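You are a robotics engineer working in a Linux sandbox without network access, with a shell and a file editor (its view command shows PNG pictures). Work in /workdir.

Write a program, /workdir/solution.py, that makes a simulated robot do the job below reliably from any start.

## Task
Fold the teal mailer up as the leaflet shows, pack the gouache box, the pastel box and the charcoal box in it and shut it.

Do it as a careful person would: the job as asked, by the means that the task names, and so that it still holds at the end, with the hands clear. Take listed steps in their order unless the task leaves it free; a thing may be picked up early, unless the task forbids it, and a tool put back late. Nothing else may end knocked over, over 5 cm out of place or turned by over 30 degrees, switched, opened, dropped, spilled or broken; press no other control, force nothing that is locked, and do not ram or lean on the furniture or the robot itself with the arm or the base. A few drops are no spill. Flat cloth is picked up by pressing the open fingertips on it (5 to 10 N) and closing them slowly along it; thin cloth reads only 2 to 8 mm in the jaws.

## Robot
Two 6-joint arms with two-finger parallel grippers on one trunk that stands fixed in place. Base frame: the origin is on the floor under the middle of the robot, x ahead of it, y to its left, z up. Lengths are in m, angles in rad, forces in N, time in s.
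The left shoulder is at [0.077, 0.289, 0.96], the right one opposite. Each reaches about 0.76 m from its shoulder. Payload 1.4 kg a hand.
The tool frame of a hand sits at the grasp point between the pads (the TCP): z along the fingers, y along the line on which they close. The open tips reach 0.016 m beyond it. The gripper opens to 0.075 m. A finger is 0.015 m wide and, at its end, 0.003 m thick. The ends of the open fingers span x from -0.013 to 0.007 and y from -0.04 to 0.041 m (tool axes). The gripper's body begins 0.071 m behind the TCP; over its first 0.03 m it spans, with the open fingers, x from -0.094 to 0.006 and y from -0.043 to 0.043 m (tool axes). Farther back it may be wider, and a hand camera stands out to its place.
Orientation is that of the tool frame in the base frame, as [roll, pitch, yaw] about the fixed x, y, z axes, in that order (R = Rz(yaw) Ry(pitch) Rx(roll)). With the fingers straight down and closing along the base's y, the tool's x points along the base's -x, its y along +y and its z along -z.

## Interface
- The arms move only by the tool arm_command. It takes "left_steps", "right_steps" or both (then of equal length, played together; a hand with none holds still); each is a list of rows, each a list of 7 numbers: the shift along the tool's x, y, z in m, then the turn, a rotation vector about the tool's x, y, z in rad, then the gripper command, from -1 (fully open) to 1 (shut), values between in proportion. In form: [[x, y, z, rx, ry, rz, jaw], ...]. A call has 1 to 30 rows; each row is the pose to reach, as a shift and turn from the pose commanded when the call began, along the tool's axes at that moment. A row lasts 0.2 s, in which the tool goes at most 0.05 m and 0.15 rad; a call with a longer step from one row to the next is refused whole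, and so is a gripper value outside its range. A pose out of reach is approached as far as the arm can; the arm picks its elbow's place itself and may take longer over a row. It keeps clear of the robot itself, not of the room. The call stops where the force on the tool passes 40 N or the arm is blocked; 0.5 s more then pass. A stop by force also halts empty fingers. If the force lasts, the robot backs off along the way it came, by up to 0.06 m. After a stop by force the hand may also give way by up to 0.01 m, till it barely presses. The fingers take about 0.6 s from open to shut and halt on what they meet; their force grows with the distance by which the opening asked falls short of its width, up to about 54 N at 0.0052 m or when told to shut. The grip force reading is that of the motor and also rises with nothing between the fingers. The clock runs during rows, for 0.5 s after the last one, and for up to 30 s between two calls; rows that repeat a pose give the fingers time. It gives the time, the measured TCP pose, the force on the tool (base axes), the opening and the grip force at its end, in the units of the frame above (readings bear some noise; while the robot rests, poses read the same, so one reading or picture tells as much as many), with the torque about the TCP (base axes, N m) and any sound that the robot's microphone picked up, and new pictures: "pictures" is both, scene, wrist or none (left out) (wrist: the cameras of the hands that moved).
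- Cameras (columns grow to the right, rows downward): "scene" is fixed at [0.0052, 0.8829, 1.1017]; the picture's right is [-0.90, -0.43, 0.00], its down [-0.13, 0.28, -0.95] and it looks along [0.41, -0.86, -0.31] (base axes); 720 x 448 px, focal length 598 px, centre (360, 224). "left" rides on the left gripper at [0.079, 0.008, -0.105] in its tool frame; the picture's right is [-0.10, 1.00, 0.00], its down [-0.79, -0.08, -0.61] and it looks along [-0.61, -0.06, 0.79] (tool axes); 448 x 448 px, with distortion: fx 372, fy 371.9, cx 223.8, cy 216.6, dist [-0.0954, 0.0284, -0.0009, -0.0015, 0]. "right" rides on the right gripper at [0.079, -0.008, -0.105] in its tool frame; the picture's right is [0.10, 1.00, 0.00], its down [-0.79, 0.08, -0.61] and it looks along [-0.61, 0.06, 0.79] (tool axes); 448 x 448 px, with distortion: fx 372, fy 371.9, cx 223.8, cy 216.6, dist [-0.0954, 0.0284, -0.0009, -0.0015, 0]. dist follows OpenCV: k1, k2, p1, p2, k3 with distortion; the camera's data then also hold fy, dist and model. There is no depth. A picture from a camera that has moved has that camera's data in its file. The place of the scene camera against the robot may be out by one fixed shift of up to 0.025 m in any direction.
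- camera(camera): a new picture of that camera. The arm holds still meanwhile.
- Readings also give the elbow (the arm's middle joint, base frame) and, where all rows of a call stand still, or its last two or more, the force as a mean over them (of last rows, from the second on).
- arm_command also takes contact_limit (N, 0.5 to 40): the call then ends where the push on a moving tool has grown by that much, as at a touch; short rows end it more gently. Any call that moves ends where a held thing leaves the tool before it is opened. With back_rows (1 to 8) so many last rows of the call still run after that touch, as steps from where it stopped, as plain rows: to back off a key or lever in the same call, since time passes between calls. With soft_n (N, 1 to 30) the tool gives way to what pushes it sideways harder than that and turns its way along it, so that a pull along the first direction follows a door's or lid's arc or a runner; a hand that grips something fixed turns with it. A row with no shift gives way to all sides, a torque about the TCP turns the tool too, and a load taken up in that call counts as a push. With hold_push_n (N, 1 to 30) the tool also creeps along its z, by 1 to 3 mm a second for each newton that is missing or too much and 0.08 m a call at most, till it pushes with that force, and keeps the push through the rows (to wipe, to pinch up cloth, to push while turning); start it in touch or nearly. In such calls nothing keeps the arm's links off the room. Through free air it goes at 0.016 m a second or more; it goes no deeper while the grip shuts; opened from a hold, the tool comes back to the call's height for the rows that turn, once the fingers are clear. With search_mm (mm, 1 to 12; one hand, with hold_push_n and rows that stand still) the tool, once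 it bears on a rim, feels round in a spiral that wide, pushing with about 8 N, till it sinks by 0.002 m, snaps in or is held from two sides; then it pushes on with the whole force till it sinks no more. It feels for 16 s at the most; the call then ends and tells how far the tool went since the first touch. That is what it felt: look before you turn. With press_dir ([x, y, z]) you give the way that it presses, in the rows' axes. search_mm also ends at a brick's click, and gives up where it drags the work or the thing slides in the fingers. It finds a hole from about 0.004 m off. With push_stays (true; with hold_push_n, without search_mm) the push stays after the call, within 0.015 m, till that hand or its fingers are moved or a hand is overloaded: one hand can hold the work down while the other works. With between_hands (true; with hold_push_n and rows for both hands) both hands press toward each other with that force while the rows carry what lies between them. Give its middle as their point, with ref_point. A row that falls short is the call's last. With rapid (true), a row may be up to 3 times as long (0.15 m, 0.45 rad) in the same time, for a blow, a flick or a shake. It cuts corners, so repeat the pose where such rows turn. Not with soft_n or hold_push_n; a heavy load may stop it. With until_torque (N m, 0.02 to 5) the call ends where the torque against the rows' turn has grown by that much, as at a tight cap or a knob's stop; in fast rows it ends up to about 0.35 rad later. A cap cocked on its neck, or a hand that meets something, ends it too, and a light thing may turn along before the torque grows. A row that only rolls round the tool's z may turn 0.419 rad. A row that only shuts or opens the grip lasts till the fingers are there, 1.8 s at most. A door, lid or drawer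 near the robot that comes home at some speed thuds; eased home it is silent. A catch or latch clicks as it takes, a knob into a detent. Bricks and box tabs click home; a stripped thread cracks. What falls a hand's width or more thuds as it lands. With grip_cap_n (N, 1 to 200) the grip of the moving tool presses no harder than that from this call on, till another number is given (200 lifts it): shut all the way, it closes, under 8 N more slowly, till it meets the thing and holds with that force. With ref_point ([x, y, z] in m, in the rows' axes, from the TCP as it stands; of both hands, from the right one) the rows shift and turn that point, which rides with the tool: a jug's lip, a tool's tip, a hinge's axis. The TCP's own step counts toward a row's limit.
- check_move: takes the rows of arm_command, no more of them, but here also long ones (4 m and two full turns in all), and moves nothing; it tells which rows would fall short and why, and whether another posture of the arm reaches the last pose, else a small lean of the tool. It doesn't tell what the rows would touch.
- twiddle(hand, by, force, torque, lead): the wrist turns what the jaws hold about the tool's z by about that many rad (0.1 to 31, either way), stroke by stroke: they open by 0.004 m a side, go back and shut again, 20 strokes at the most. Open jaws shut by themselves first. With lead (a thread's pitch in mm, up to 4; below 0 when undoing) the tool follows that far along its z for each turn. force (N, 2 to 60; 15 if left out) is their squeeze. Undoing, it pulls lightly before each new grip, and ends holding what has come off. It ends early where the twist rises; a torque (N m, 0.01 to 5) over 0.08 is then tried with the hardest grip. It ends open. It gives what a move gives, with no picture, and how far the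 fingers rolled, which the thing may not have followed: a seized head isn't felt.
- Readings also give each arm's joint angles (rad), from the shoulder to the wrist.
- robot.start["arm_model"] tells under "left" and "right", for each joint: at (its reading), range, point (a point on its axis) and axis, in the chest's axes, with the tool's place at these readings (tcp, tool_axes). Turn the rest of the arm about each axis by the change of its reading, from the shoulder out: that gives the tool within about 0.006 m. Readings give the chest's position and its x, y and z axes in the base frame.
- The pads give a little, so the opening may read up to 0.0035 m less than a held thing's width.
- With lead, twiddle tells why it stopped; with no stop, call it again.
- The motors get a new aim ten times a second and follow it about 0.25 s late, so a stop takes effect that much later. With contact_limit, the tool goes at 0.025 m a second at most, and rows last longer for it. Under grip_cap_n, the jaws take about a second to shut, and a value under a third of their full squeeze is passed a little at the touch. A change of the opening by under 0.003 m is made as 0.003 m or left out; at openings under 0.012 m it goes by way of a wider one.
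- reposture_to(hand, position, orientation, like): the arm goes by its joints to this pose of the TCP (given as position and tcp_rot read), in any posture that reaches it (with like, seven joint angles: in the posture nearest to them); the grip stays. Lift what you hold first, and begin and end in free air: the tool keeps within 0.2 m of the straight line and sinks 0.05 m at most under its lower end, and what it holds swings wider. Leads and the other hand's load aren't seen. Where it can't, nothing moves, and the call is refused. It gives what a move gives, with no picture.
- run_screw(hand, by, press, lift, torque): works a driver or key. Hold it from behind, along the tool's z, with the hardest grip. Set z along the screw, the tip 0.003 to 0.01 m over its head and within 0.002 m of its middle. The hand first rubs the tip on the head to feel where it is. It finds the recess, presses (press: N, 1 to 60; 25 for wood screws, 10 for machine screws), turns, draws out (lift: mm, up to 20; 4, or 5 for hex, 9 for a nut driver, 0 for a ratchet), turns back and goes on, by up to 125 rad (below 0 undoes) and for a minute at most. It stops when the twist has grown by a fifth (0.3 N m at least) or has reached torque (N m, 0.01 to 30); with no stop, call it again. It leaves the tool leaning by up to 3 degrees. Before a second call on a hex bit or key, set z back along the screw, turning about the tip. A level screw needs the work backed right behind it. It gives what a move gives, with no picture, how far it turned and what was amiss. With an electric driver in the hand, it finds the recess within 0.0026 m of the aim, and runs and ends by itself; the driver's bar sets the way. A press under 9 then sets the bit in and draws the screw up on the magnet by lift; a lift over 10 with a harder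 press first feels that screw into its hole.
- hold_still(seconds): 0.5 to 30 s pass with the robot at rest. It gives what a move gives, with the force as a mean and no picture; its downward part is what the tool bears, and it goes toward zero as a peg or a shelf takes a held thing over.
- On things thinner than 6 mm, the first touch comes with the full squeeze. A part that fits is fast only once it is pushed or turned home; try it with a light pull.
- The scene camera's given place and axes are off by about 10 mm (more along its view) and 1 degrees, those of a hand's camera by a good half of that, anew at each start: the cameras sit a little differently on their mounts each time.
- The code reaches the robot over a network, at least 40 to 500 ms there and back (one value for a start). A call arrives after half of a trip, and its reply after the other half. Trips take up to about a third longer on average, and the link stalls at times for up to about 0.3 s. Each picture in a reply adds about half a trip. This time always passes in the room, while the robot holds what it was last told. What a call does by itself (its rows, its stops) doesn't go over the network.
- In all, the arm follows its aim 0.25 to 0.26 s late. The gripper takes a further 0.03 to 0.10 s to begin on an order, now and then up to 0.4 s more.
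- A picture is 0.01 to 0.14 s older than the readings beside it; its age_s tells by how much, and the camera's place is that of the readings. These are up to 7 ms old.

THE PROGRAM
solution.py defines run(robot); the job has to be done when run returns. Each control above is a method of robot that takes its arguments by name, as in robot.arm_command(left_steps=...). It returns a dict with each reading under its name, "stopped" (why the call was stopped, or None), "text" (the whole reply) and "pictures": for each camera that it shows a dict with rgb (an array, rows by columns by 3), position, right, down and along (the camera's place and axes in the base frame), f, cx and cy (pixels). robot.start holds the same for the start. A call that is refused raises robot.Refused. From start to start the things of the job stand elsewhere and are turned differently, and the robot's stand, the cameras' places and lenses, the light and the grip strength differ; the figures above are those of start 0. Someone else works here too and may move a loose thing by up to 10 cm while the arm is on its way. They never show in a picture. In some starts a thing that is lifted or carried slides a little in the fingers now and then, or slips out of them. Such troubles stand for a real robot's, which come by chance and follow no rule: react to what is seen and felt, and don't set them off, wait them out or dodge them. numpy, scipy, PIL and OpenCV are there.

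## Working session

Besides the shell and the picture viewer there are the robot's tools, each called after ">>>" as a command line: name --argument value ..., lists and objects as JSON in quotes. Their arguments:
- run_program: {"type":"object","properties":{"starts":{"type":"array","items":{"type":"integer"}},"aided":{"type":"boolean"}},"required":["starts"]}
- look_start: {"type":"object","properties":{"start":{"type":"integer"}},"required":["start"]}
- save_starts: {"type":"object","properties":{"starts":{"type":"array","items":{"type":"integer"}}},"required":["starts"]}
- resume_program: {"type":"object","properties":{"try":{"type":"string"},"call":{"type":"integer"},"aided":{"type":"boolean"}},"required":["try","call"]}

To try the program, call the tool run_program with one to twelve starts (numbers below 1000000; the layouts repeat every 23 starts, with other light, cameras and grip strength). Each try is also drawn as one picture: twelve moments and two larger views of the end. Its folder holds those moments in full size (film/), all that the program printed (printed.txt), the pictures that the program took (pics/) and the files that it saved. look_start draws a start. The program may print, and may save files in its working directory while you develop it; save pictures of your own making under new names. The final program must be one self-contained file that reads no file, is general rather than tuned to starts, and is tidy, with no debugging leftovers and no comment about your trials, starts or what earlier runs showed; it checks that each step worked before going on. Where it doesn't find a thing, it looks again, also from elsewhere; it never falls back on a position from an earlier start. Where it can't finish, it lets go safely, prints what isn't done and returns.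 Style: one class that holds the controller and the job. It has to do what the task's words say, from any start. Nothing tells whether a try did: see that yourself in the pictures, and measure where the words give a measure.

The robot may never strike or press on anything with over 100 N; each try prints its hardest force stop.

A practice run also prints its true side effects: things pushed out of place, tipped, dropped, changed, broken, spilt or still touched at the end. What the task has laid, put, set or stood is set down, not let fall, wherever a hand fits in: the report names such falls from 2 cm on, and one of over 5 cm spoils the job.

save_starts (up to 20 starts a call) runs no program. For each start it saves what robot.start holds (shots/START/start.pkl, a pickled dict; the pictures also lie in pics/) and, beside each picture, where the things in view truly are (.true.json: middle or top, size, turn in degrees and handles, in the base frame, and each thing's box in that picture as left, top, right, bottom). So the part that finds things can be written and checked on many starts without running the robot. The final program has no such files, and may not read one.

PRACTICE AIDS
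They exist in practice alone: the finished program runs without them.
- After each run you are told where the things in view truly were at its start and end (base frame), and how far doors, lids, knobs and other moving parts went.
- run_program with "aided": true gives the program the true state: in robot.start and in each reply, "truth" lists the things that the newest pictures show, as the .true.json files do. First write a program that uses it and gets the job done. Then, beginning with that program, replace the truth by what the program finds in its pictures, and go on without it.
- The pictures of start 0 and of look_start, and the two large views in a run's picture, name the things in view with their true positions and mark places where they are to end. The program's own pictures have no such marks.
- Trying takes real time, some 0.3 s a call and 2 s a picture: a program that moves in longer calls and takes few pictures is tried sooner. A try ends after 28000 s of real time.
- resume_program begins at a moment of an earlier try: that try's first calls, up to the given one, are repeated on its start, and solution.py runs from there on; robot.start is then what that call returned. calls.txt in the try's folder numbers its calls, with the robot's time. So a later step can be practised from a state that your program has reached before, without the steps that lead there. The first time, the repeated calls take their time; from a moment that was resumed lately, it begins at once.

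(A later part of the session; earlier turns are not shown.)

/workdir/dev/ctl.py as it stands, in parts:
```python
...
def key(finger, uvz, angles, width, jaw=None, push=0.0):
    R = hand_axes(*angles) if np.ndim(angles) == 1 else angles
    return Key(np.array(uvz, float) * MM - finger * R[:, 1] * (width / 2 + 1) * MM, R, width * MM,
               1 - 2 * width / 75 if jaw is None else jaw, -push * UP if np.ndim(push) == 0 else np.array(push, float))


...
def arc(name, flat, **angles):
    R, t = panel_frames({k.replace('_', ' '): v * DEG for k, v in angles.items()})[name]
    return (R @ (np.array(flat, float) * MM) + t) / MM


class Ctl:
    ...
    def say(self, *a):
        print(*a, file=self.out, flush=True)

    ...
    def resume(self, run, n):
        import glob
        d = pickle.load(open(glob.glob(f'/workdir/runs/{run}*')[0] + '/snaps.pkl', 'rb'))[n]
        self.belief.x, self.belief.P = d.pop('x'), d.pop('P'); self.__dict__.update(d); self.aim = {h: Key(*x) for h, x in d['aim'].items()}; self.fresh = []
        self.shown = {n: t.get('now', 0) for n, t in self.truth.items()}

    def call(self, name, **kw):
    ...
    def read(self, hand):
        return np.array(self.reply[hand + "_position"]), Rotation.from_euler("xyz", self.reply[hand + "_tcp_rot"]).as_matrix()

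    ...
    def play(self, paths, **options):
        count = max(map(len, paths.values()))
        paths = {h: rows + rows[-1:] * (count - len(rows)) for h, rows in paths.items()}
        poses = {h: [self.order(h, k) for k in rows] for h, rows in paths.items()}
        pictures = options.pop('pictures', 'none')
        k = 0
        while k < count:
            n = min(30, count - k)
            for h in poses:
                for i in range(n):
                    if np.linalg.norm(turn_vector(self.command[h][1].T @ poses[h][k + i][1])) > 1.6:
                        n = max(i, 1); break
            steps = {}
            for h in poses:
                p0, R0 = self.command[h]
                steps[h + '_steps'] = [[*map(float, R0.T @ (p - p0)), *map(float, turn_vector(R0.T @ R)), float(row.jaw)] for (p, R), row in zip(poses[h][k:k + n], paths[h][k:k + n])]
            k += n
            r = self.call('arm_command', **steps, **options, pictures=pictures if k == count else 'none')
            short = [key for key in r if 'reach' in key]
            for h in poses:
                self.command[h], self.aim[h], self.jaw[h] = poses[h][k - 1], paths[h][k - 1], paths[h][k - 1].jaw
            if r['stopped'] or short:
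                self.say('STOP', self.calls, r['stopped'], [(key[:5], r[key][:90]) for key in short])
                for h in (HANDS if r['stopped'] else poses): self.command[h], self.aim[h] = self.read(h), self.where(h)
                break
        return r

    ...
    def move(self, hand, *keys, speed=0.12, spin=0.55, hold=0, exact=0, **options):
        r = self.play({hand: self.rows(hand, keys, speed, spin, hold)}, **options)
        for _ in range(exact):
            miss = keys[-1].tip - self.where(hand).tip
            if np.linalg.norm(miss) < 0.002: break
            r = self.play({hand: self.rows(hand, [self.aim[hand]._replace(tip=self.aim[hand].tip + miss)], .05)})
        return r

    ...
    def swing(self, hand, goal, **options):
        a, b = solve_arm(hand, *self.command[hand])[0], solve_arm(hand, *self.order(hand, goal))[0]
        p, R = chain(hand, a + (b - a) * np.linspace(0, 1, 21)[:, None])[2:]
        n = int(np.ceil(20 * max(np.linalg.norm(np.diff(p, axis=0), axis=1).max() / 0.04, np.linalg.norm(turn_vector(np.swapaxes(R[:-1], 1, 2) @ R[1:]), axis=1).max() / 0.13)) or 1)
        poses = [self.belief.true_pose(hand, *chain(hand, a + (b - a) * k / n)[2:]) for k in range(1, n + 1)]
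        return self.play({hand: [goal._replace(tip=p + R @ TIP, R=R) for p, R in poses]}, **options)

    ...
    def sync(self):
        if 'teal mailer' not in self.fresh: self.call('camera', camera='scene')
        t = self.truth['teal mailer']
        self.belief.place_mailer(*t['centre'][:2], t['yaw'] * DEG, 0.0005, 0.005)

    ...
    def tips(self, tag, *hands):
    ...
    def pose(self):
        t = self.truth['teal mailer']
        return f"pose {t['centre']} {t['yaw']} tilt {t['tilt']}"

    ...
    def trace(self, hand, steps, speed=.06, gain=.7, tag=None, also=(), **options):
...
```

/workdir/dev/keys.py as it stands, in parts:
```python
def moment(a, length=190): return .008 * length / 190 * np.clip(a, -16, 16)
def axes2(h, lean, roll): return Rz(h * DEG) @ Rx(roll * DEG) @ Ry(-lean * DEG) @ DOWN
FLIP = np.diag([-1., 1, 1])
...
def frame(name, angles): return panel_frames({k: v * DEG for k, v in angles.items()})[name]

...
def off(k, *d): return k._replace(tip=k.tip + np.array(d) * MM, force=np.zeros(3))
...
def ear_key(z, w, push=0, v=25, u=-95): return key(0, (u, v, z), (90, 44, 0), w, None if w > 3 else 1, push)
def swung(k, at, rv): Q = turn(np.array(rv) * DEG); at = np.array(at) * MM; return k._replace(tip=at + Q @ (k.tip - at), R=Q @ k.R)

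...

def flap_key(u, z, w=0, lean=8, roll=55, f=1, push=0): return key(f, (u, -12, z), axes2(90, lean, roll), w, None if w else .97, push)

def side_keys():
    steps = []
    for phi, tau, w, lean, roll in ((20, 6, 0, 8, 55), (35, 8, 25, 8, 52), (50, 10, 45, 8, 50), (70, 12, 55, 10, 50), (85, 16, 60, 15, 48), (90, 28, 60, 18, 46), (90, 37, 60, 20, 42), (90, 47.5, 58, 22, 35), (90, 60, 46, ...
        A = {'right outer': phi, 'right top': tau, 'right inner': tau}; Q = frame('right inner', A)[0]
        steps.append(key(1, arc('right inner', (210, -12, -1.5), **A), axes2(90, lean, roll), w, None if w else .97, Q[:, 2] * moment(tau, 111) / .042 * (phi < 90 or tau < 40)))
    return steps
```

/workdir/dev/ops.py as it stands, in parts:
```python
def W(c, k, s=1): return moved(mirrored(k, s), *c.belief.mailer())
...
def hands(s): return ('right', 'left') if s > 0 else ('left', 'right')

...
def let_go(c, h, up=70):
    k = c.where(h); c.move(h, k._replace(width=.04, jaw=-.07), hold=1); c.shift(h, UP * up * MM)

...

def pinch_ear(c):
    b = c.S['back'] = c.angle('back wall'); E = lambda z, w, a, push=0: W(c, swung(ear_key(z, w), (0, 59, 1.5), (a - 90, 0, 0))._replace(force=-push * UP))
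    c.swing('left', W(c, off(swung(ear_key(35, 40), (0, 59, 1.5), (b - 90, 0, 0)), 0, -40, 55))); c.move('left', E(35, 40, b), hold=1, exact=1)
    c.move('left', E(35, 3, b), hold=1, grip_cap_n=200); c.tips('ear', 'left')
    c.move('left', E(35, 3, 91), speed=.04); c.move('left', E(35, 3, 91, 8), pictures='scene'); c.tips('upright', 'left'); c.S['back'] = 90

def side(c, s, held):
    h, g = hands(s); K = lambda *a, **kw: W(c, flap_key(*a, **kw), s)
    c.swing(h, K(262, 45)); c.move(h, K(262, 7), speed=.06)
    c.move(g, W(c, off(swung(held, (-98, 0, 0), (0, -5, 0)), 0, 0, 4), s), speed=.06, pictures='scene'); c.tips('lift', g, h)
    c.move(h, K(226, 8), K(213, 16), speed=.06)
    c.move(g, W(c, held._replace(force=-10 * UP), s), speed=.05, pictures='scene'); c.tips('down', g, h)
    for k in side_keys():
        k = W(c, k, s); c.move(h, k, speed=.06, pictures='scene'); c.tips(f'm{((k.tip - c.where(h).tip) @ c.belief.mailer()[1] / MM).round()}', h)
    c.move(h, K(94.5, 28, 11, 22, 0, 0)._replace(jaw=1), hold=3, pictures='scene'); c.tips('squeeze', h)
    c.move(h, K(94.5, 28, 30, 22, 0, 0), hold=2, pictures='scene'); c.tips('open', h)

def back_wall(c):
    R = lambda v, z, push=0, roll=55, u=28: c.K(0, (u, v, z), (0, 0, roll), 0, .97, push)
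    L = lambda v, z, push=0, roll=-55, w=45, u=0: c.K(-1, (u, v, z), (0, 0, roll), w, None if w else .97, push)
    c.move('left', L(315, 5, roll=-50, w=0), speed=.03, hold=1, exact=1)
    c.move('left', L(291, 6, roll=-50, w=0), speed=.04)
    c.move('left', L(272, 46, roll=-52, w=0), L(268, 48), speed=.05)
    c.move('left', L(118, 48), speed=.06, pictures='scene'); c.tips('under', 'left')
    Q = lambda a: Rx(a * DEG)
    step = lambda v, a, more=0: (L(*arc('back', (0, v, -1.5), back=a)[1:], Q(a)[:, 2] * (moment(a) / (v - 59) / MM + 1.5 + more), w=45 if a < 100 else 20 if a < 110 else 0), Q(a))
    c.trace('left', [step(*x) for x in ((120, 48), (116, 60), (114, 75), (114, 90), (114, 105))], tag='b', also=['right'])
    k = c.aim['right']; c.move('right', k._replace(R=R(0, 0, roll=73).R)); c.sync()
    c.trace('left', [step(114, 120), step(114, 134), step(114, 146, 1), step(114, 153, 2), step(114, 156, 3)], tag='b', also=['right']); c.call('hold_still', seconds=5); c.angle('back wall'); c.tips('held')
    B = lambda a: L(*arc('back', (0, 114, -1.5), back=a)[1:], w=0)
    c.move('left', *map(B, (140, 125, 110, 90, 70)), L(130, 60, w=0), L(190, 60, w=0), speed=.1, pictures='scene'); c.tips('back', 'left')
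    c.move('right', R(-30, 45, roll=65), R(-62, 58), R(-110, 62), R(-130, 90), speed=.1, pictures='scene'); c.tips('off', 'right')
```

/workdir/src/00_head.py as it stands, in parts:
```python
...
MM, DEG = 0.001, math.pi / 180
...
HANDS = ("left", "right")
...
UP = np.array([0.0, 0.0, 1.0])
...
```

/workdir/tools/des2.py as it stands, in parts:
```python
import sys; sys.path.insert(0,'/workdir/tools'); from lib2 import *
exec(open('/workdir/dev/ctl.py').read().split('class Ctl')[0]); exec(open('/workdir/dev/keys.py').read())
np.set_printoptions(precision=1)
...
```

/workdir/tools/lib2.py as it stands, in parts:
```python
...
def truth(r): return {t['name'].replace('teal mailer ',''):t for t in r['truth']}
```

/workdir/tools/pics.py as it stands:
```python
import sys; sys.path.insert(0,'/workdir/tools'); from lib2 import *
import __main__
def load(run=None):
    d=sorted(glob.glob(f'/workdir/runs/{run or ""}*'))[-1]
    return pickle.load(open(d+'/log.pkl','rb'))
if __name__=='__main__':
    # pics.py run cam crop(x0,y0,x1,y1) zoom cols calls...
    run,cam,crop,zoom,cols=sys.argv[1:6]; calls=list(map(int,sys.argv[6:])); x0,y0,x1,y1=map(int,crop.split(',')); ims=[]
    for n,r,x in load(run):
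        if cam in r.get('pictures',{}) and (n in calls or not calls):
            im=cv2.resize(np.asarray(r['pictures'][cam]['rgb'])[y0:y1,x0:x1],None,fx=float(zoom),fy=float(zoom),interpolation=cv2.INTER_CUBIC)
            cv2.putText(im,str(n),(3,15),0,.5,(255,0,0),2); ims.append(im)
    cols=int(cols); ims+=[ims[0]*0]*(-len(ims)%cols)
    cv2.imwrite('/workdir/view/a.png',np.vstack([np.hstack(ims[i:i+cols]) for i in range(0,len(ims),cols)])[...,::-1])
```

```bash
cd /workdir; cat $(ls -d runs/* | tail -1)/log.txt | cut -c1-200
```

```text
under #166 l:L1,150,6 R1,123,43 A1,0,-54 w44.2 g0 F2,3,-2 | 8,-11,1 y1 t0 bw=36 fw=146 lfe=-16 l=9 rfe=-20 tf=14 
b0 m[-1. -5. -6.] x[0. 0. 0.] #167 l:L1,127,14 R2,102,52 A1,-0,-57 w44.2 g0 F5,5,-5 r:34,-21,31 A-1,0,56 w0.0 g40 F-2,-6,9 | 8,-11,1 y1 t0 bw=45 l=5 
b2 m[0. 7. 7.] x[ 0. -3. -0.] #169 l:L-0,109,8 R0,81,45 A0,0,-53 w44.2 g0 F2,5,0 r:34,-20,31 A-1,0,56 w0.0 g40 F-2,-6,10 | 8,-11,1 y1 t0 bw=55 l=0 rfe=-23 
b4 m[ 0. 10.  2.] x[-0. -1.  1.] #171 l:L-0,65,29 R-0,52,46 A0,-0,-54 w19.8 g0 F2,5,-2 r:34,-20,30 A-1,1,56 w0.0 g40 F-2,-5,9 | 8,-11,1 y1 t0 bw=87 fw=147 lfe=-24 l=-0 rfe=-24 
b0 m[2. 8. 1.] x[0. 0. 0.] #173 l:-2,40,44 A0,-0,-53 w0.0 g44 F4,5,-3 r:27,-10,30 A-1,1,74 w0.0 g40 F0,-5,9 | 0,0,1 y0 t0 bw=116 lfe=-26 rfe=-26 
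b2 m[2. 8. 4.] x[0. 2. 1.] #175 l:-2,24,33 A1,-1,-54 w0.0 g44 F-2,11,5 r:27,-10,30 A-1,1,74 w0.0 g40 F-1,-5,9 | 0,0,1 y0 t0 bw=138 lbe=-2 rbe=-2 
b4 m[2. 4. 5.] x[1. 7. 9.] #177 l:-2,16,29 A0,-1,-54 w0.0 g44 F-4,15,13 r:28,-12,30 A-2,1,74 w0.0 g40 F1,-6,9 | 2,-4,1 y2 t0 bw=144 fw=148 lbe=-13 lfe=-28 rbe=-13 rfe=-28 
held #178 | 1,-5,1 y2 t0 bw=147 lbe=-26 rbe=-26 
back #179 l:0,189,61 A-0,0,-55 w0.0 g44 F-6,-3,2 | -1,3,1 y3 t0 bw=86 lbe=-11 rbe=-11 
off #180 r:26,-129,86 A-0,-1,55 w0.0 g40 F1,1,-1 | -1,3,1 y3 t0 fw=89 lfe=-13 rfe=-13 
route left 4 26
grab #185 l:-55,-58,40 A0,30,0 w2.3 g57 F-1,3,0 | -1,2,2 y0 t0 bw=84 
pose [0.434, 0.116, 0.742] -89.0 tilt 0
down #189 l:-54,-58,38 A0,29,-2 w2.3 g57 F1,1,12 | 0,0,2 y0 t0 bw=81 fw=91 
behind #191 r:125,101,27 A66,19,54 w0.0 g40 F1,-1,2 | 0,0,2 y0 t0 
be0 m[2. 1. 3.] x[0. 0. 0.] #192 r:132,64,31 A67,18,54 w0.0 g40 F-2,6,-4 | 0,0,2 y0 t0 bw=86 rbe=11 
be2 m[-5. -2.  2.] x[ 2. -1.  2.] #194 r:118,29,33 A63,24,50 w0.0 g40 F1,3,0 | 0,0,2 y0 t1 bw=92 rbe=49 
be4 m[-0. -1.  1.] x[ 1. -2.  2.] #196 r:87,31,41 A64,34,42 w0.0 g40 F2,-1,-1 | 0,0,2 y0 t0 bw=81 rbe=106 
be6 m[-2.  0. -1.] x[ 0. -1.  0.] #198 r:69,48,42 A76,43,19 w0.0 g40 F7,-6,2 | 0,0,2 y0 t0 bw=63 rbe=141 
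off #200 r:163,-7,94 A64,24,51 w0.0 g39 F-1,-2,-1 | 0,0,2 y0 t0 rbe=82 
fe0 m[ 4.  1. -2.] x[0. 0. 0.] #203 r:127,-77,38 A84,17,22 w0.0 g40 F-0,-1,0 | 0,0,2 y0 t0 lbe=-10 rfe=4 
fe2 m[-2.  3.  2.] x[ 1.  1. -0.] #205 r:121,-36,35 A84,17,21 w0.0 g40 F4,-6,1 | 0,1,2 y0 t0 rfe=56 
fe4 m[-4. -1.  1.] x[ 0.  1. -1.] #207 r:94,-23,35 A84,17,20 w0.0 g40 F3,-2,1 | 0,1,2 y0 t0 rfe=93 
fe6 m[-1. -2.  0.] x[-1.  0. -1.] #209 r:68,-35,36 A84,17,21 w0.0 g40 F-0,3,1 | 0,1,2 y0 t0 rfe=149 
off #211 r:160,-34,102 A84,16,21 w0.0 g40 F-3,4,-2 | 0,1,2 y0 t0 rfe=86 
pose [0.435, 0.116, 0.742] -89.0 tilt 0
grab #219 r:56,-58,41 A180,30,-0 w2.5 g57 F1,-3,1 | 0,3,2 y1 t0 bw=64 fw=89 
behind #221 l:-120,123,10 A113,19,-54 w0.0 g39 F-1,0,1 | 0,3,2 y0 t0 
be0 m[-3.  1.  1.] x[0. 0. 0.] #222 l:-132,76,28 A113,18,-54 w0.0 g40 F-2,3,-2 | 0,3,2 y0 t0 bw=83 lbe=8 
be2 m[ 4. -1.  2.] x[-0. -0.  0.] #224 l:-117,39,41 A117,24,-51 w0.0 g39 F-3,5,-5 | 1,1,3 y0 t1 bw=92 fw=91 lbe=42 
be4 m[ 1. -1.  1.] x[ 1. -0.  1.] #226 l:-88,44,47 A116,34,-41 w0.0 g40 F-3,3,-2 | 2,1,2 y0 t0 bw=82 lbe=103 
be6 m[-2. -2. -6.] x[ 0. -0.  1.] #228 l:-63,64,47 A104,44,-20 w0.0 g39 F-2,-5,1 | 2,2,2 y-1 t0 bw=54 fw=90 lbe=143 
off #230 l:-163,3,100 A116,23,-50 w0.0 g39 F0,-0,-3 | 2,2,2 y0 t0 bw=63 lbe=83 
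fe0 m[-1.  0. -2.] x[0. 0. 0.] #233 l:-130,-76,39 A96,17,-22 w0.0 g39 F1,-5,0 | 2,3,2 y0 t0 lfe=-3 
fe2 m[-0.  2.  0.] x[-0.  1. -2.] #235 l:-119,-35,36 A96,17,-21 w0.0 g40 F-1,-3,-0 | 3,8,2 y-1 t0 bw=64 fw=89 lfe=48 
fe4 m[5. 0. 2.] x[ 0.  1. -2.] #237 l:-94,-24,34 A96,17,-20 w0.0 g39 F-3,-2,4 | 3,8,2 y-1 t0 lfe=89 
fe6 m[-1. -3. -0.] x[ 1.  0. -0.] #239 l:-66,-34,37 A96,17,-21 w0.0 g40 F-2,-3,-0 | 3,7,2 y-1 t0 lfe=161 
off #241 l:-160,-35,104 A96,17,-21 w0.0 g39 F1,-1,-2 | 2,6,2 y-1 t0 lfe=94 
ear #244 l:-94,42,48 A90,18,-0 w2.1 g57 F-0,-2,1 | 1,6,2 y0 t0 lbe=90 
upright #246 l:-94,21,31 A89,44,-0 w2.1 g57 F1,3,4 | 0,6,2 y0 t0 bw=91 
free #248 | 0,0,2 y0 t0 
route right 4 24
lift #252 l:-101,24,36 A94,44,-6 w2.1 g57 F0,-3,-0 r:262,-12,6 A84,5,55 w0.0 g38 F-0,-2,1 | -1,12,11 y3 t4 bw=89 lbe=87 low=3 
down #254 l:-100,18,32 A90,42,0 w2.1 g57 F-1,-3,12 r:216,-13,10 A83,4,55 w0.0 g39 F0,1,-2 | -5,9,2 y4 t0 low=1 riw=4 row=8 rwt=4 
m[-2.  0.  2.] #255 r:204,-12,42 A83,4,55 w0.0 g39 F2,3,-2 | -5,9,2 y4 t0 riw=9 row=16 
m[-3.  2.  5.] #256 r:L187,-14,67 R204,-14,46 A83,4,52 w24.6 g0 F2,2,-3 | -5,9,2 y4 t0 row=28 rwt=11 
m[1. 2. 2.] #257 r:L160,-14,92 R190,-14,55 A84,4,51 w45.3 g0 F2,-3,0 | -5,9,2 y4 t0 rbe=86 riw=8 row=49 rwt=9 
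m[1. 3. 2.] #258 r:L122,-15,107 R158,-15,63 A83,6,50 w55.2 g0 F1,7,-3 | -5,9,2 y4 t0 rbe=88 rfe=88 riw=6 row=71 rwt=7 
m[1. 2. 4.] #259 r:L88,-14,105 R128,-14,60 A79,9,49 w58.2 g0 F1,1,-2 | -6,8,2 y3 t0 rbe=90 rfe=90 row=90 
m[-6. -5.  1.] #260 r:L71,-7,97 R115,-8,52 A76,13,47 w61.2 g0 F3,-0,2 | -14,-5,1 y-5 t0 l=-2 riw=10 rlw=-3 rwt=13 
m[-4. -6. -4.] #261 r:L62,-6,91 R109,-6,49 A76,15,44 w61.2 g0 F6,-3,4 | -14,-5,1 y-5 t0 l=-3 riw=13 rwt=30 
m[  0.  -7. -10.] #262 r:L56,-5,83 R104,-5,47 A76,19,39 w58.2 g0 F4,-5,3 | -14,-5,1 y-5 t0 l=-5 rwt=50 
m[  4. -12. -20.] #263 r:L55,-0,77 R99,-0,57 A80,22,26 w46.2 g0 F3,-0,4 | -14,-3,1 y-4 t0 riw=11 rlw=-2 rwt=65 
m[ 11. -19. -19.] #264 r:L57,7,61 R90,7,54 A83,25,14 w32.4 g0 F5,-4,3 | -11,3,1 y0 t0 lbe=92 riw=10 rlw=-1 row=88 rwt=98 
STOP 265 stopped in row 2 (right hand): the held thing left the tool; the commanded pose is now the measured one []
m[ 11. -24. -26.] #265 r:L68,12,59 R87,11,58 A87,27,6 w16.8 g6 F-1,1,0 | -12,7,3 y0 t1 riw=43 row=90 rwt=99 
squeeze #266 r:L73,7,55 R87,7,54 A88,26,4 w11.5 g57 F1,-0,6 | -11,3,2 y0 t0 riw=61 
open #267 r:L65,4,49 R96,4,47 A88,25,4 w29.7 g0 F-1,0,4 | -11,3,1 y0 t0 riw=47 row=89 rwt=96 
pose [0.444, 0.127, 0.741] -89.0 tilt 0
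```

```bash
cd /workdir
python3 - <<'E'
s=open('dev/keys.py').read()
s=s[:s.index('def side_keys')]+'''def side_keys():
    steps = []
    for phi, top, inner, w, lean, roll in ((20, 5, 5, 0, 8, 55), (35, 8, 8, 25, 8, 52), (50, 8, 8, 45, 10, 50), (70, 8, 8, 55, 14, 50), (88, 12, 10, 60, 18, 48), (90, 40, 12, 62, 20, 46),
                                           (90, 65, 12, 64, 22, 42), (90, 88, 12, 66, 22, 33), (90, 97, 25, 62, 22, 20), (90, 97, 43, 50, 22, 10), (90, 97, 60, 36, 22, 3)):
        A = {'right outer': phi, 'right top': top, 'right inner': inner}; Q = frame('right inner', A)[0]
        steps.append((key(1, arc('right inner', (214, -5, -1.5), **A), axes2(90, lean, roll), w, None if w else .97, Q[:, 2] * moment(top, 111) / .045), Q))
    return steps
'''
s=s.replace("key(f, (u, -12, z)","key(f, (u, -5, z)")
open('dev/keys.py','w').write(s)
s=open('dev/ops.py').read()
a,b=s.index('def side('),s.index('def back_wall')
s=s[:a]+'''def lean_lid(c):
    K = lambda a, d=0, f=0: W(c, key(0, arc('lid', (30, 225, 3 + d), back=92, lid=a), (90, 55, 0), 0, .97, frame('lid', {'back': 92, 'lid': a})[0][:, 2] * -f))
    c.swing('right', K(0, 30)); c.move('right', K(0), K(-15, 0, 2), K(-30, 0, 3), K(-42, 0, 3), speed=.06, pictures='scene'); c.tips('lid', 'right')
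    c.call('hold_still', seconds=3); c.move('right', K(-20), K(0, 30), pictures='scene'); c.tips('lid', 'right'); c.S['lid'] = -10

def side(c, s, held):
    h, g = hands(s); K = lambda *a, **kw: W(c, flap_key(*a, **kw), s)
    c.swing(h, K(262, 45)); c.move(h, K(262, 7), speed=.06)
    c.move(g, W(c, off(swung(held, (-98, 0, 0), (0, -4, 0)), 0, 0, 1), s), speed=.06, pictures='scene'); c.tips('lift', g, h)
    c.move(h, K(226, 7), K(213, 16), speed=.06)
    c.move(g, W(c, swung(held, held.tip / MM, (0, 3, 0))._replace(force=-18 * UP), s), speed=.05, pictures='scene'); c.tips('down', g, h); c.sync()
    c.trace(h, [(W(c, k, s), Q if s > 0 else FLIP @ Q @ FLIP) for k, Q in side_keys()], tag='s')
    c.move(h, K(92, 24, 30, 22, 0, 0), speed=.04); c.tips('ready', h)
    c.move(h, K(94.5, 24, 11, 22, 0, 0)._replace(jaw=1), hold=3, pictures='scene'); c.tips('squeeze', h)
    c.move(h, K(94.5, 24, 30, 22, 0, 0), hold=2, pictures='scene'); c.tips('open', h)

'''+s[b:]
s=s.replace("c.move('left', E(35, 3, 91), speed=.04); c.move('left', E(35, 3, 91, 8), pictures='scene')","c.move('left', E(35, 3, 93), speed=.04); c.move('left', E(35, 3, 94, 15), pictures='scene')")
s=s.replace("def pinch_ear(c):","def pinch_ear(c):\n    c.sync()")
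open('dev/ops.py','w').write(s)
s=open('dev/ctl.py').read()
s=s.replace("""            if r['stopped'] or short:
""","""            if r['stopped'] and 'held thing left' in r['stopped'] and loose > 0:
                self.say('(left)'); aims = dict(self.aim); row = int(r['stopped'].split('row ')[1].split()[0])
                for h in HANDS: self.command[h] = self.read(h)
                return self.play({h: paths[h][k - n + row - 1:] if h in paths else [aims[h]] for h in HANDS}, pictures=pictures, loose=loose - 1, **options)
            if r['stopped'] or short:
""").replace("pictures = options.pop('pictures', 'none')","pictures, loose = options.pop('pictures', 'none'), options.pop('loose', 3)")
open('dev/ctl.py','w').write(s)
E
cat > dev/e29.py <<'E'
BL = [(np.array([.724, -.328, .87]), 0., np.array([.1, .21, .135]))]
def exp(c):
    c.resume('041', 241); c.blocks = BL; c.S = {'front': 90, 'back': 64, 'tuck': 14, **{f'{a} {b} ear': 88 for a in HANDS for b in ('front', 'back')}}
    pinch_ear(c); let_go(c, 'right'); lean_lid(c); c.sync(); c.tips('free')
    side(c, 1, swung(ear_key(35, 3), (0, 59, 1.5), (4, 0, 0))); c.say(c.pose())
E
./mk dev/keys.py dev/ops.py dev/plan.py dev/e29.py
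```

```text
(no output)
```

>>> resume_program --try "041_start1" --call 241 --aided true

```text
start 1: the program ran to its end; ended at 512 s after 33 calls; force stops 0; side effects: gift box left back ear is still touched; gift box right inner is still touched; picture: runs/042_start1/film.png
truly, at the start (base frame, m): teal mailer middle [0.419, 0.068, 0.741], turned -85.0 degrees; gouache box middle [0.509, -0.245, 0.748], turned -118.0 degrees; teal mailer inside top [0.423, 0.069, 0.743], turned -85.0 degrees; pastel box middle [0.284, -0.202, 0.748], turned 100.0 degrees; charcoal box middle [0.386, -0.265, 0.748], turned -82.0 degrees; teal mailer front wall middle [0.328, 0.06, 0.741], turned to 0.0 degrees (shut 90.0, open 0.0); teal mailer right inner wall middle [0.439, -0.136, 0.741], turned to 0.0 degrees (shut 90.0, open 0.0); teal mailer right front ear middle [0.34, -0.061, 0.741], turned to -0.0 degrees (shut 90.0, open 0.0); teal mailer right wall top middle [0.435, -0.1, 0.741], turned to 0.0 degrees (shut 90.0, open 0.0); teal mailer left front ear middle [0.317, 0.18, 0.741], turned to -0.0 degrees (shut 90.0, open 0.0); teal mailer right outer wall middle [0.432, -0.063, 0.741], turned to -0.0 degrees (shut 90.0, open 0.0); teal mailer left outer wall middle [0.407, 0.2, 0.741], turned to -0.0 degrees (shut 90.0, open 0.0); teal mailer right back ear middle [0.522, -0.044, 0.741], turned to 0.0 degrees (shut 90.0, open 0.0); teal mailer left wall top middle [0.404, 0.236, 0.741], turned to 0.0 degrees (shut 90.0, open 0.0); teal mailer back wall middle [0.512, 0.077, 0.741], turned to -0.0 degrees (shut 90.0, open 0.0); leaflet middle [0.694, -0.328, 0.873], turned -90.0 degrees
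truly, at the end (base frame, m): teal mailer middle [0.445, 0.118, 0.742], turned -88.0 degrees; gouache box middle [0.509, -0.245, 0.748], turned -118.0 degrees; pastel box middle [0.284, -0.202, 0.748], turned 100.0 degrees; charcoal box middle [0.386, -0.265, 0.748], turned -82.0 degrees; teal mailer right inner wall middle [0.448, 0.038, 0.781], turned to 85.5 degrees (shut 90.0, open 0.0); teal mailer right outer wall middle [0.449, 0.019, 0.775], turned to 88.3 degrees (shut 90.0, open 0.0); teal mailer right wall top middle [0.449, 0.021, 0.81], turned to 71.0 degrees (shut 90.0, open 0.0); teal mailer left back ear middle [0.474, 0.213, 0.773], turned to 91.5 degrees (shut 90.0, open 0.0); teal mailer right front ear middle [0.415, 0.022, 0.774], turned to 89.4 degrees (shut 90.0, open 0.0); teal mailer left front ear middle [0.408, 0.21, 0.774], turned to 93.3 degrees (shut 90.0, open 0.0); teal mailer left outer wall middle [0.441, 0.25, 0.742], turned to 0.7 degrees (shut 90.0, open 0.0); teal mailer left lid wing middle [0.519, 0.233, 0.863], turned to -0.6 degrees (shut 90.0, open 0.0); teal mailer back wall middle [0.504, 0.12, 0.775], turned to 91.0 degrees (shut 90.0, open 0.0); teal mailer front wall middle [0.385, 0.116, 0.775], turned to 88.6 degrees (shut 90.0, open 0.0); teal mailer right lid wing middle [0.527, 0.009, 0.863], turned to -0.6 degrees (shut 90.0, open 0.0); teal mailer left inner wall middle [0.438, 0.323, 0.743], turned to 0.0 degrees (shut 90.0, open 0.0)
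truly, parts that move: teal mailer front wall turns from 90 (shut) to 0 (open) degrees: 0 at the start, 0 to 148.4 on the way, 88.6 at the end; teal mailer right inner wall turns from 90 (shut) to 0 (open) degrees: 0 at the start, -0.1 to 85.6 on the way, 85.5 at the end; teal mailer right front ear turns from 90 (shut) to 0 (open) degrees: -0 at the start, -27.8 to 149.2 on the way, 89.4 at the end; teal mailer right wall top turns from 90 (shut) to 0 (open) degrees: 0 at the start, -0.1 to 98.1 on the way, 71 at the end; teal mailer left front ear turns from 90 (shut) to 0 (open) degrees: -0 at the start, -27.8 to 160.7 on the way, 93.3 at the end; teal mailer right outer wall turns from 90 (shut) to 0 (open) degrees: -0 at the start, -0.1 to 90.4 on the way, 88.3 at the end; teal mailer left outer wall turns from 90 (shut) to 0 (open) degrees: -0 at the start, -0 to 3.2 on the way, 0.7 at the end; teal mailer right back ear turns from 90 (shut) to 0 (open) degrees: 0 at the start, -26.4 to 141.1 on the way, 89.5 at the end
```

```bash
cd /workdir; cat $(ls -d runs/* | tail -1)/log.txt | cut -c1-200
```

```text
ear #245 l:-95,42,48 A90,18,-0 w2.1 g57 F-1,-3,0 | 0,0,2 y1 t0 lbe=89 
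upright #247 l:-93,17,29 A89,46,-0 w2.1 g57 F0,3,13 | 0,2,2 y0 t0 bw=92 
route right 4 20
lid #252 r:31,118,144 A90,55,-0 w0.0 g38 F3,-5,2 | 0,2,2 y1 t0 l=-41 
lid #254 r:31,22,163 A91,55,-1 w0.0 g38 F-5,4,1 | 0,2,2 y1 t0 l=-21 
free #254 | 0,0,2 y0 t0 
route right 5 29
lift #258 l:-98,24,36 A93,48,-5 w2.1 g57 F2,5,0 r:263,-5,7 A83,5,55 w0.0 g38 F0,0,1 | -1,2,7 y1 t3 low=3 
down #260 l:-96,16,29 A90,46,2 w2.1 g57 F-1,-2,18 r:218,-4,9 A83,5,54 w0.0 g38 F2,3,-2 | -4,1,1 y1 t0 lbe=91 low=1 riw=7 row=2 rwt=8 
s0 m[1. 5. 9.] x[0. 0. 0.] #261 r:209,-10,36 A83,3,54 w0.0 g38 F3,-1,-4 | 0,0,1 y0 t0 riw=14 row=3 
s2 m[-0.  5. -5.] x[2. 1. 1.] #263 r:L161,-9,98 R191,-10,61 A82,4,52 w45.3 g0 F1,-1,-6 | 0,1,1 y0 t0 bw=90 rbe=86 riw=10 row=40 rwt=30 
s4 m[-7. -3. -2.] x[ 1. -0. -1.] #265 r:L84,-2,122 R125,-1,74 A77,12,51 w60.7 g0 F-0,2,-1 | 0,1,2 y0 t0 rbe=89 rfe=89 riw=8 row=80 rwt=28 
s6 m[-4. -3. 10.] x[ 0. -0. -0.] #267 r:L51,-2,95 R99,-2,50 A74,16,46 w63.9 g1 F1,-0,5 | 0,1,1 y0 t0 rbe=90 rfe=90 riw=14 row=90 rwt=47 
s8 m[ 2. -2.  3.] x[ 0. -0.  1.] #269 r:L55,-3,52 R114,-3,30 A82,21,22 w61.4 g1 F-0,-2,4 | 0,1,1 y0 t0 riw=26 row=86 rwt=90 
s10 m[ 2. -2. -0.] x[ 1. -0.  1.] #271 r:L73,-3,32 R111,-3,30 A88,22,4 w35.9 g1 F-0,-2,3 | 0,1,1 y0 t0 riw=55 row=89 rwt=98 
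ready #272 r:L70,-3,32 R102,-2,31 A90,23,2 w29.9 g1 F1,-1,1 | 0,1,1 y0 t0 riw=53 
squeeze #273 r:L80,-3,31 R99,-3,31 A89,22,1 w17.0 g53 F4,-4,2 | 0,1,2 y0 t0 riw=85 row=90 rwt=82 
open #274 r:L73,-3,34 R105,-3,33 A89,22,2 w29.9 g0 F-1,0,0 | 0,1,2 y0 t0 row=88 rwt=71 
pose [0.445, 0.118, 0.742] -88.0 tilt 0
```

```bash
cd /workdir; python3 - <<'E'
import sys; sys.path.insert(0,'tools'); from pics import *
L=load('042')
for n,r,x in L:
    if n in (273,): print(n,[k for k in r if 'left' not in k and 'right' not in k]); print(r['text'][:1200])
    if n>=269 and 'truth' in r: print(n,[(t['name'][12:],t['now']) for t in r['truth'] if t['name'][12:] in('right inner wall','right wall top','right outer wall')])
import collections
print(collections.Counter(l.split(':')[0] for n,r,x in L+load('041') for l in r.get('text','').split('\n')))
E
python3 tools/pics.py 042 scene 220,130,480,330 2 2 267 271 273 274
```

```text
269 [('right wall top', 89.9), ('right inner wall', 26.1), ('right outer wall', 86.5)]
270 [('right outer wall', 88.8), ('right wall top', 97.9), ('right inner wall', 46.8)]
271 [('right outer wall', 89.0), ('right inner wall', 54.6), ('right wall top', 98.1)]
272 [('right inner wall', 52.6), ('right outer wall', 89.0), ('right wall top', 97.8)]
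273 ['stopped', 'text', 'time', 'chest position', 'chest axes', 'truth', 'pictures']
time: 509.6
left_position: [0.4527, 0.2063, 0.7917]
left_tcp_rot: [3.131, 0.866, -3.072]
left_ft_force: [-2.0, 2.6, 18.3]
left_mean force: [-1.95, 2.1, 18.67]
left_wrist_torque: [-0.55, -0.52, -0.05]
left_gripper_width: 0.0021
left_grasp_force: 56.6
left_joint angles: [0.333, 0.428, 0.0, 2.419, -0.527, 1.885, 0.271]
left_elbow: [0.182, 0.258, 1.1999]
right_position: [0.4448, 0.0379, 0.7935]
right_tcp_rot: [3.051, 0.421, 3.135]
right_ft_force: [-4.2, -4.6, 2.3]
right_mean force: [-2.82, -2.62, 2.64]
right_wrist_torque: [0.77, -0.16, 0.04]
right_gripper_width: 0.017
right_grasp_force: 53.4
right_joint angles: [0.735, 0.873, 0.0, 1.339, 0.553, 1.78, 0.682]
right_elbow: [0.2249, -0.1509, 1.1303]
right joints allow a turn about the tool's z of: [1.396, -2.793]
chest position: [-0.0003, 0.0, 0.9601]
chest axes: [[1.0, 0.0, 0.0004], [0.0, 1.0, 0.0002], [-0.0004, -0.0002, 1.0]]
273 [('right inner wall', 84.7), ('right outer wall', 90.1), ('right wall top', 81.9)]
274 [('right inner wall', 85.6), ('right outer wall', 88.3), ('right wall top', 71.0)]
Counter({'time': 139, 'left_position': 139, 'left_tcp_rot': 139, 'left_ft_force': 139, 'left_wrist_torque': 139, 'left_gripper_width': 139, 'left_grasp_force': 139, 'left_joint angles': 139, 'left_elbow': 139, 'right_position': 139, 'right_tcp_rot': 139, 'right_ft_force': 139, 'right_wrist_torque': 139, 'right_gripper_width': 139, 'right_grasp_force': 139, 'right_joint angles': 139, 'right_elbow': 139, 'chest position': 139, 'chest axes': 139, "right joints allow a turn about the tool's z of": 70, "left joints allow a turn about the tool's z of": 63, 'left_mean force': 12, 'right_mean force': 12, 'taken': 2, 'stopped in row 2 (right hand)': 1})
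```

View /workdir/view/a.png

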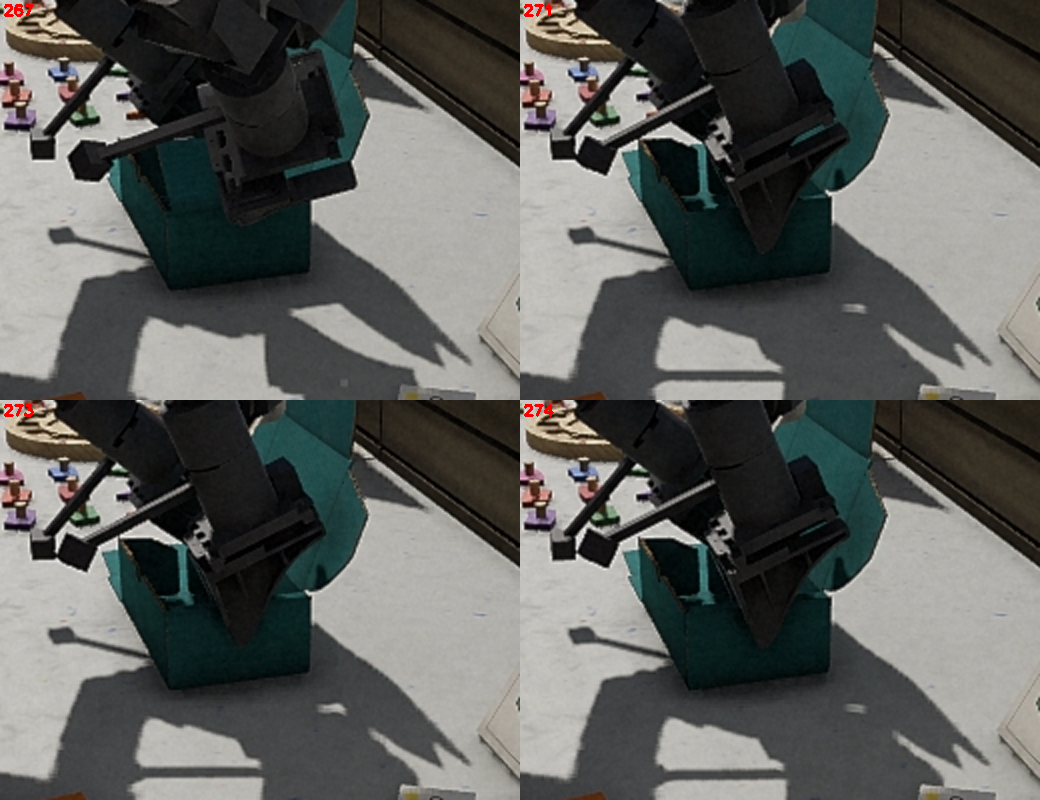

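```bash
cd /workdir; cat > dev/e30.py <<'E'
BL = [(np.array([.724, -.328, .87]), 0., np.array([.1, .21, .135]))]
def rep(c, tag):
    c.call('camera', camera='scene'); c.tips(tag, 'right'); c.say('     ', [c.truth['right ' + n]['now'] for n in ('outer wall', 'wall top', 'inner wall')], [l for l in c.log[-2][1]['text'].split('\n') if 'sound' in l or 'click' in l])
def exp(c):
    c.resume('042', 274); c.blocks = BL; h = 'right'
    K = lambda u, z, w, roll=0, jaw=None, f=0: W(c, key(f, (u, -5, z), axes2(90, 22, roll), w, jaw))
    c.move(h, K(75, 33, 70), hold=3); rep(c, 'wide')
    c.move(h, K(88, 30, 36), K(90, 16, 32), speed=.04); rep(c, 'low')
    for w in (22, 17, 13):
        c.move(h, K(101 - w / 2 - 1, 14, w), hold=2); rep(c, f'w{w}')
    c.move(h, K(94, 14, 12, 0, 1), hold=3); rep(c, 'shut')
    c.move(h, K(94, 14, 12, 10, 1), hold=3); rep(c, 'roll')
    c.move(h, K(94, 14, 12, 0, 1), hold=3); rep(c, 'unroll')
    c.move(h, K(88, 16, 40), hold=3); rep(c, 'open')
E
./mk dev/keys.py dev/ops.py dev/plan.py dev/e30.py
```

```text
(no output)
```

>>> resume_program --try "042_start1" --call 274 --aided true

```text
start 1: the program ran to its end; ended at 530 s after 18 calls; force stops 0; side effects: gift box left back ear is still touched; gift box right side is still touched; gift box right roll is still touched; gift box right inner is still touched; picture: runs/043_start1/film.png
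truly, at the start (base frame, m): teal mailer middle [0.419, 0.068, 0.741], turned -85.0 degrees; gouache box middle [0.509, -0.245, 0.748], turned -118.0 degrees; teal mailer inside top [0.423, 0.069, 0.743], turned -85.0 degrees; pastel box middle [0.284, -0.202, 0.748], turned 100.0 degrees; charcoal box middle [0.386, -0.265, 0.748], turned -82.0 degrees; teal mailer front wall middle [0.328, 0.06, 0.741], turned to 0.0 degrees (shut 90.0, open 0.0); teal mailer right inner wall middle [0.439, -0.136, 0.741], turned to 0.0 degrees (shut 90.0, open 0.0); teal mailer right front ear middle [0.34, -0.061, 0.741], turned to -0.0 degrees (shut 90.0, open 0.0); teal mailer right wall top middle [0.435, -0.1, 0.741], turned to 0.0 degrees (shut 90.0, open 0.0); teal mailer left front ear middle [0.317, 0.18, 0.741], turned to -0.0 degrees (shut 90.0, open 0.0); teal mailer right outer wall middle [0.432, -0.063, 0.741], turned to -0.0 degrees (shut 90.0, open 0.0); teal mailer left outer wall middle [0.407, 0.2, 0.741], turned to -0.0 degrees (shut 90.0, open 0.0); teal mailer right back ear middle [0.522, -0.044, 0.741], turned to 0.0 degrees (shut 90.0, open 0.0); teal mailer left wall top middle [0.404, 0.236, 0.741], turned to 0.0 degrees (shut 90.0, open 0.0); teal mailer back wall middle [0.512, 0.077, 0.741], turned to -0.0 degrees (shut 90.0, open 0.0); leaflet middle [0.694, -0.328, 0.873], turned -90.0 degrees
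truly, at the end (base frame, m): teal mailer middle [0.446, 0.118, 0.742], turned -88.0 degrees; gouache box middle [0.509, -0.245, 0.748], turned -118.0 degrees; pastel box middle [0.284, -0.202, 0.748], turned 100.0 degrees; charcoal box middle [0.386, -0.265, 0.748], turned -82.0 degrees; teal mailer right inner wall middle [0.45, 0.032, 0.808], turned to 107.9 degrees (shut 90.0, open 0.0); teal mailer left back ear middle [0.474, 0.213, 0.773], turned to 91.4 degrees (shut 90.0, open 0.0); teal mailer right outer wall middle [0.451, 0.01, 0.774], turned to 73.3 degrees (shut 90.0, open 0.0); teal mailer right wall top middle [0.452, 0.0, 0.81], turned to 8.1 degrees (shut 90.0, open 0.0); teal mailer right back ear middle [0.482, 0.024, 0.773], turned to 89.0 degrees (shut 90.0, open 0.0); teal mailer right front ear middle [0.411, 0.04, 0.774], turned to 133.4 degrees (shut 90.0, open 0.0); teal mailer left front ear middle [0.411, 0.21, 0.774], turned to 93.3 degrees (shut 90.0, open 0.0); teal mailer left outer wall middle [0.441, 0.25, 0.743], turned to 0.7 degrees (shut 90.0, open 0.0); teal mailer left wall top middle [0.439, 0.287, 0.743], turned to 0.1 degrees (shut 90.0, open 0.0); teal mailer left lid wing middle [0.519, 0.233, 0.863], turned to -0.6 degrees (shut 90.0, open 0.0); teal mailer back wall middle [0.504, 0.12, 0.775], turned to 92.1 degrees (shut 90.0, open 0.0); teal mailer front wall middle [0.389, 0.116, 0.776], turned to 92.1 degrees (shut 90.0, open 0.0)
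truly, parts that move: teal mailer front wall turns from 90 (shut) to 0 (open) degrees: 0 at the start, 0 to 92.2 on the way, 92.1 at the end; teal mailer right inner wall turns from 90 (shut) to 0 (open) degrees: 0 at the start, -0.1 to 108.1 on the way, 107.9 at the end; teal mailer right front ear turns from 90 (shut) to 0 (open) degrees: -0 at the start, -0 to 133.4 on the way, 133.4 at the end; teal mailer right wall top turns from 90 (shut) to 0 (open) degrees: 0 at the start, 0 to 98.1 on the way, 8.1 at the end; teal mailer left front ear turns from 90 (shut) to 0 (open) degrees: -0 at the start, -0 to 93.5 on the way, 93.3 at the end; teal mailer right outer wall turns from 90 (shut) to 0 (open) degrees: -0 at the start, -0.1 to 90.4 on the way, 73.3 at the end; teal mailer left outer wall turns from 90 (shut) to 0 (open) degrees: -0 at the start, -0 to 3.2 on the way, 0.7 at the end; teal mailer right back ear turns from 90 (shut) to 0 (open) degrees: 0 at the start, 0 to 90 on the way, 89 at the end
```

```bash
cd /workdir; cat $(ls -d runs/* | tail -1)/log.txt | cut -c1-200
```

```text
wide #276 r:L40,-3,36 R112,-3,36 A90,22,0 w69.9 g0 F3,-3,-0 | 0,1,1 y0 t0 rfe=88 riw=55 row=78 rwt=56 
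      [78.1, 55.9, 55.4] []
low #278 r:L53,-1,33 R118,-2,32 A90,23,1 w63.0 g57 F-4,3,6 | 0,1,1 y0 t0 riw=108 row=74 rwt=10 
      [73.7, 10.0, 107.5] []
w22 #280 r:L53,-2,33 R118,-2,32 A90,23,1 w63.0 g57 F-3,2,7 | 0,1,1 y0 t0 
      [73.7, 10.0, 107.5] []
w17 #282 r:L54,-1,33 R119,-1,32 A89,23,1 w63.0 g57 F-2,-0,7 | 0,1,1 y0 t0 
      [73.5, 9.9, 107.6] []
w13 #284 r:L54,-1,33 R119,-2,32 A89,23,1 w62.8 g57 F-2,-0,7 | 0,1,1 y0 t0 
      [73.4, 9.9, 107.6] []
shut #286 r:L54,-1,34 R119,-1,32 A89,23,1 w62.8 g56 F-3,-1,7 | 0,1,1 y0 t0 
      [73.3, 9.8, 107.6] []
roll #288 r:L59,-1,40 R123,-2,28 A86,23,11 w62.8 g57 F-0,-2,9 | 0,2,1 y0 t0 rbe=88 rfe=87 row=65 rwt=9 
      [65.3, 9.0, 107.7] []
unroll #290 r:L52,-2,36 R117,-2,32 A89,22,3 w62.8 g56 F4,-5,5 | 0,2,2 y0 t0 fw=92 rfe=133 row=73 
      [72.7, 8.2, 108.0] []
open #292 r:L51,-2,36 R116,-2,33 A89,22,3 w62.8 g57 F6,-5,6 | 0,2,2 y0 t1 bw=92 rwt=8 
      [73.2, 8.1, 108.0] []
```

```bash
cd /workdir; python3 - <<'E'
s=open('dev/e30.py').read()
s=s.replace("c.resume('042', 274)","c.resume('042', 273)").replace("    c.move(h, K(75, 33, 70), hold=3); rep(c, 'wide')\n    c.move(h, K(88, 30, 36), K(90, 16, 32), speed=.04); rep(c, 'low')","    c.move(h, K(88, 30, 26), hold=1); c.move(h, K(85, 12, 32), speed=.04, exact=1); rep(c, 'low')").replace("K(88, 16, 40)","K(90, 14, 26)")
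open('dev/e30.py','w').write(s)
E
./mk dev/keys.py dev/ops.py dev/plan.py dev/e30.py
```

```text
(no output)
```

>>> resume_program --try "042_start1" --call 273 --aided true

```text
start 1: the program ran to its end; ended at 519 s after 10 calls; force stops 0; side effects: gift box left back ear is still touched; gift box right side is still touched; picture: runs/044_start1/film.png
truly, at the start (base frame, m): teal mailer middle [0.419, 0.068, 0.741], turned -85.0 degrees; gouache box middle [0.509, -0.245, 0.748], turned -118.0 degrees; teal mailer inside top [0.423, 0.069, 0.743], turned -85.0 degrees; pastel box middle [0.284, -0.202, 0.748], turned 100.0 degrees; charcoal box middle [0.386, -0.265, 0.748], turned -82.0 degrees; teal mailer front wall middle [0.328, 0.06, 0.741], turned to 0.0 degrees (shut 90.0, open 0.0); teal mailer right inner wall middle [0.439, -0.136, 0.741], turned to 0.0 degrees (shut 90.0, open 0.0); teal mailer right front ear middle [0.34, -0.061, 0.741], turned to -0.0 degrees (shut 90.0, open 0.0); teal mailer right wall top middle [0.435, -0.1, 0.741], turned to 0.0 degrees (shut 90.0, open 0.0); teal mailer left front ear middle [0.317, 0.18, 0.741], turned to -0.0 degrees (shut 90.0, open 0.0); teal mailer right outer wall middle [0.432, -0.063, 0.741], turned to -0.0 degrees (shut 90.0, open 0.0); teal mailer left outer wall middle [0.407, 0.2, 0.741], turned to -0.0 degrees (shut 90.0, open 0.0); teal mailer right back ear middle [0.522, -0.044, 0.741], turned to 0.0 degrees (shut 90.0, open 0.0); teal mailer left wall top middle [0.404, 0.236, 0.741], turned to 0.0 degrees (shut 90.0, open 0.0); teal mailer back wall middle [0.512, 0.077, 0.741], turned to -0.0 degrees (shut 90.0, open 0.0); leaflet middle [0.694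, -0.328, 0.873], turned -90.0 degrees
truly, at the end (base frame, m): teal mailer middle [0.451, 0.117, 0.743], turned -87.0 degrees; gouache box middle [0.509, -0.245, 0.748], turned -118.0 degrees; pastel box middle [0.284, -0.202, 0.748], turned 100.0 degrees; charcoal box middle [0.386, -0.265, 0.748], turned -82.0 degrees; teal mailer right outer wall middle [0.456, 0.018, 0.776], turned to 89.7 degrees (shut 90.0, open 0.0); teal mailer right inner wall middle [0.456, 0.025, 0.777], turned to 98.3 degrees (shut 90.0, open 0.0); teal mailer left back ear middle [0.477, 0.213, 0.775], turned to 90.7 degrees (shut 90.0, open 0.0); teal mailer right front ear middle [0.423, 0.02, 0.775], turned to 89.5 degrees (shut 90.0, open 0.0); teal mailer right wall top middle [0.456, 0.021, 0.81], turned to 81.0 degrees (shut 90.0, open 0.0); teal mailer right back ear middle [0.488, 0.024, 0.774], turned to 89.5 degrees (shut 90.0, open 0.0); teal mailer left front ear middle [0.412, 0.208, 0.776], turned to 93.3 degrees (shut 90.0, open 0.0); teal mailer left outer wall middle [0.443, 0.249, 0.744], turned to 0.5 degrees (shut 90.0, open 0.0); teal mailer left wall top middle [0.441, 0.285, 0.744], turned to 0.1 degrees (shut 90.0, open 0.0); teal mailer left lid wing middle [0.52, 0.232, 0.866], turned to -0.6 degrees (shut 90.0, open 0.0); teal mailer back wall middle [0.509, 0.12, 0.777], turned to 91.1 degrees (shut 90.0, open 0.0); teal mailer front wall middle [0.391, 0.113, 0.775], turned to 88.6 degrees (shut 90.0, open 0.0)
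truly, parts that move: teal mailer front wall turns from 90 (shut) to 0 (open) degrees: 0 at the start, 0 to 89.4 on the way, 88.6 at the end; teal mailer right inner wall turns from 90 (shut) to 0 (open) degrees: 0 at the start, -0.1 to 98.3 on the way, 98.3 at the end; teal mailer right front ear turns from 90 (shut) to 0 (open) degrees: -0 at the start, -0 to 90 on the way, 89.5 at the end; teal mailer right wall top turns from 90 (shut) to 0 (open) degrees: 0 at the start, 0 to 98.1 on the way, 81 at the end; teal mailer left front ear turns from 90 (shut) to 0 (open) degrees: -0 at the start, -0 to 93.5 on the way, 93.3 at the end; teal mailer right outer wall turns from 90 (shut) to 0 (open) degrees: -0 at the start, -0.1 to 90.4 on the way, 89.7 at the end; teal mailer left outer wall turns from 90 (shut) to 0 (open) degrees: -0 at the start, -0 to 3.2 on the way, 0.5 at the end; teal mailer right back ear turns from 90 (shut) to 0 (open) degrees: 0 at the start, 0 to 90 on the way, 89.5 at the end
EXC
```

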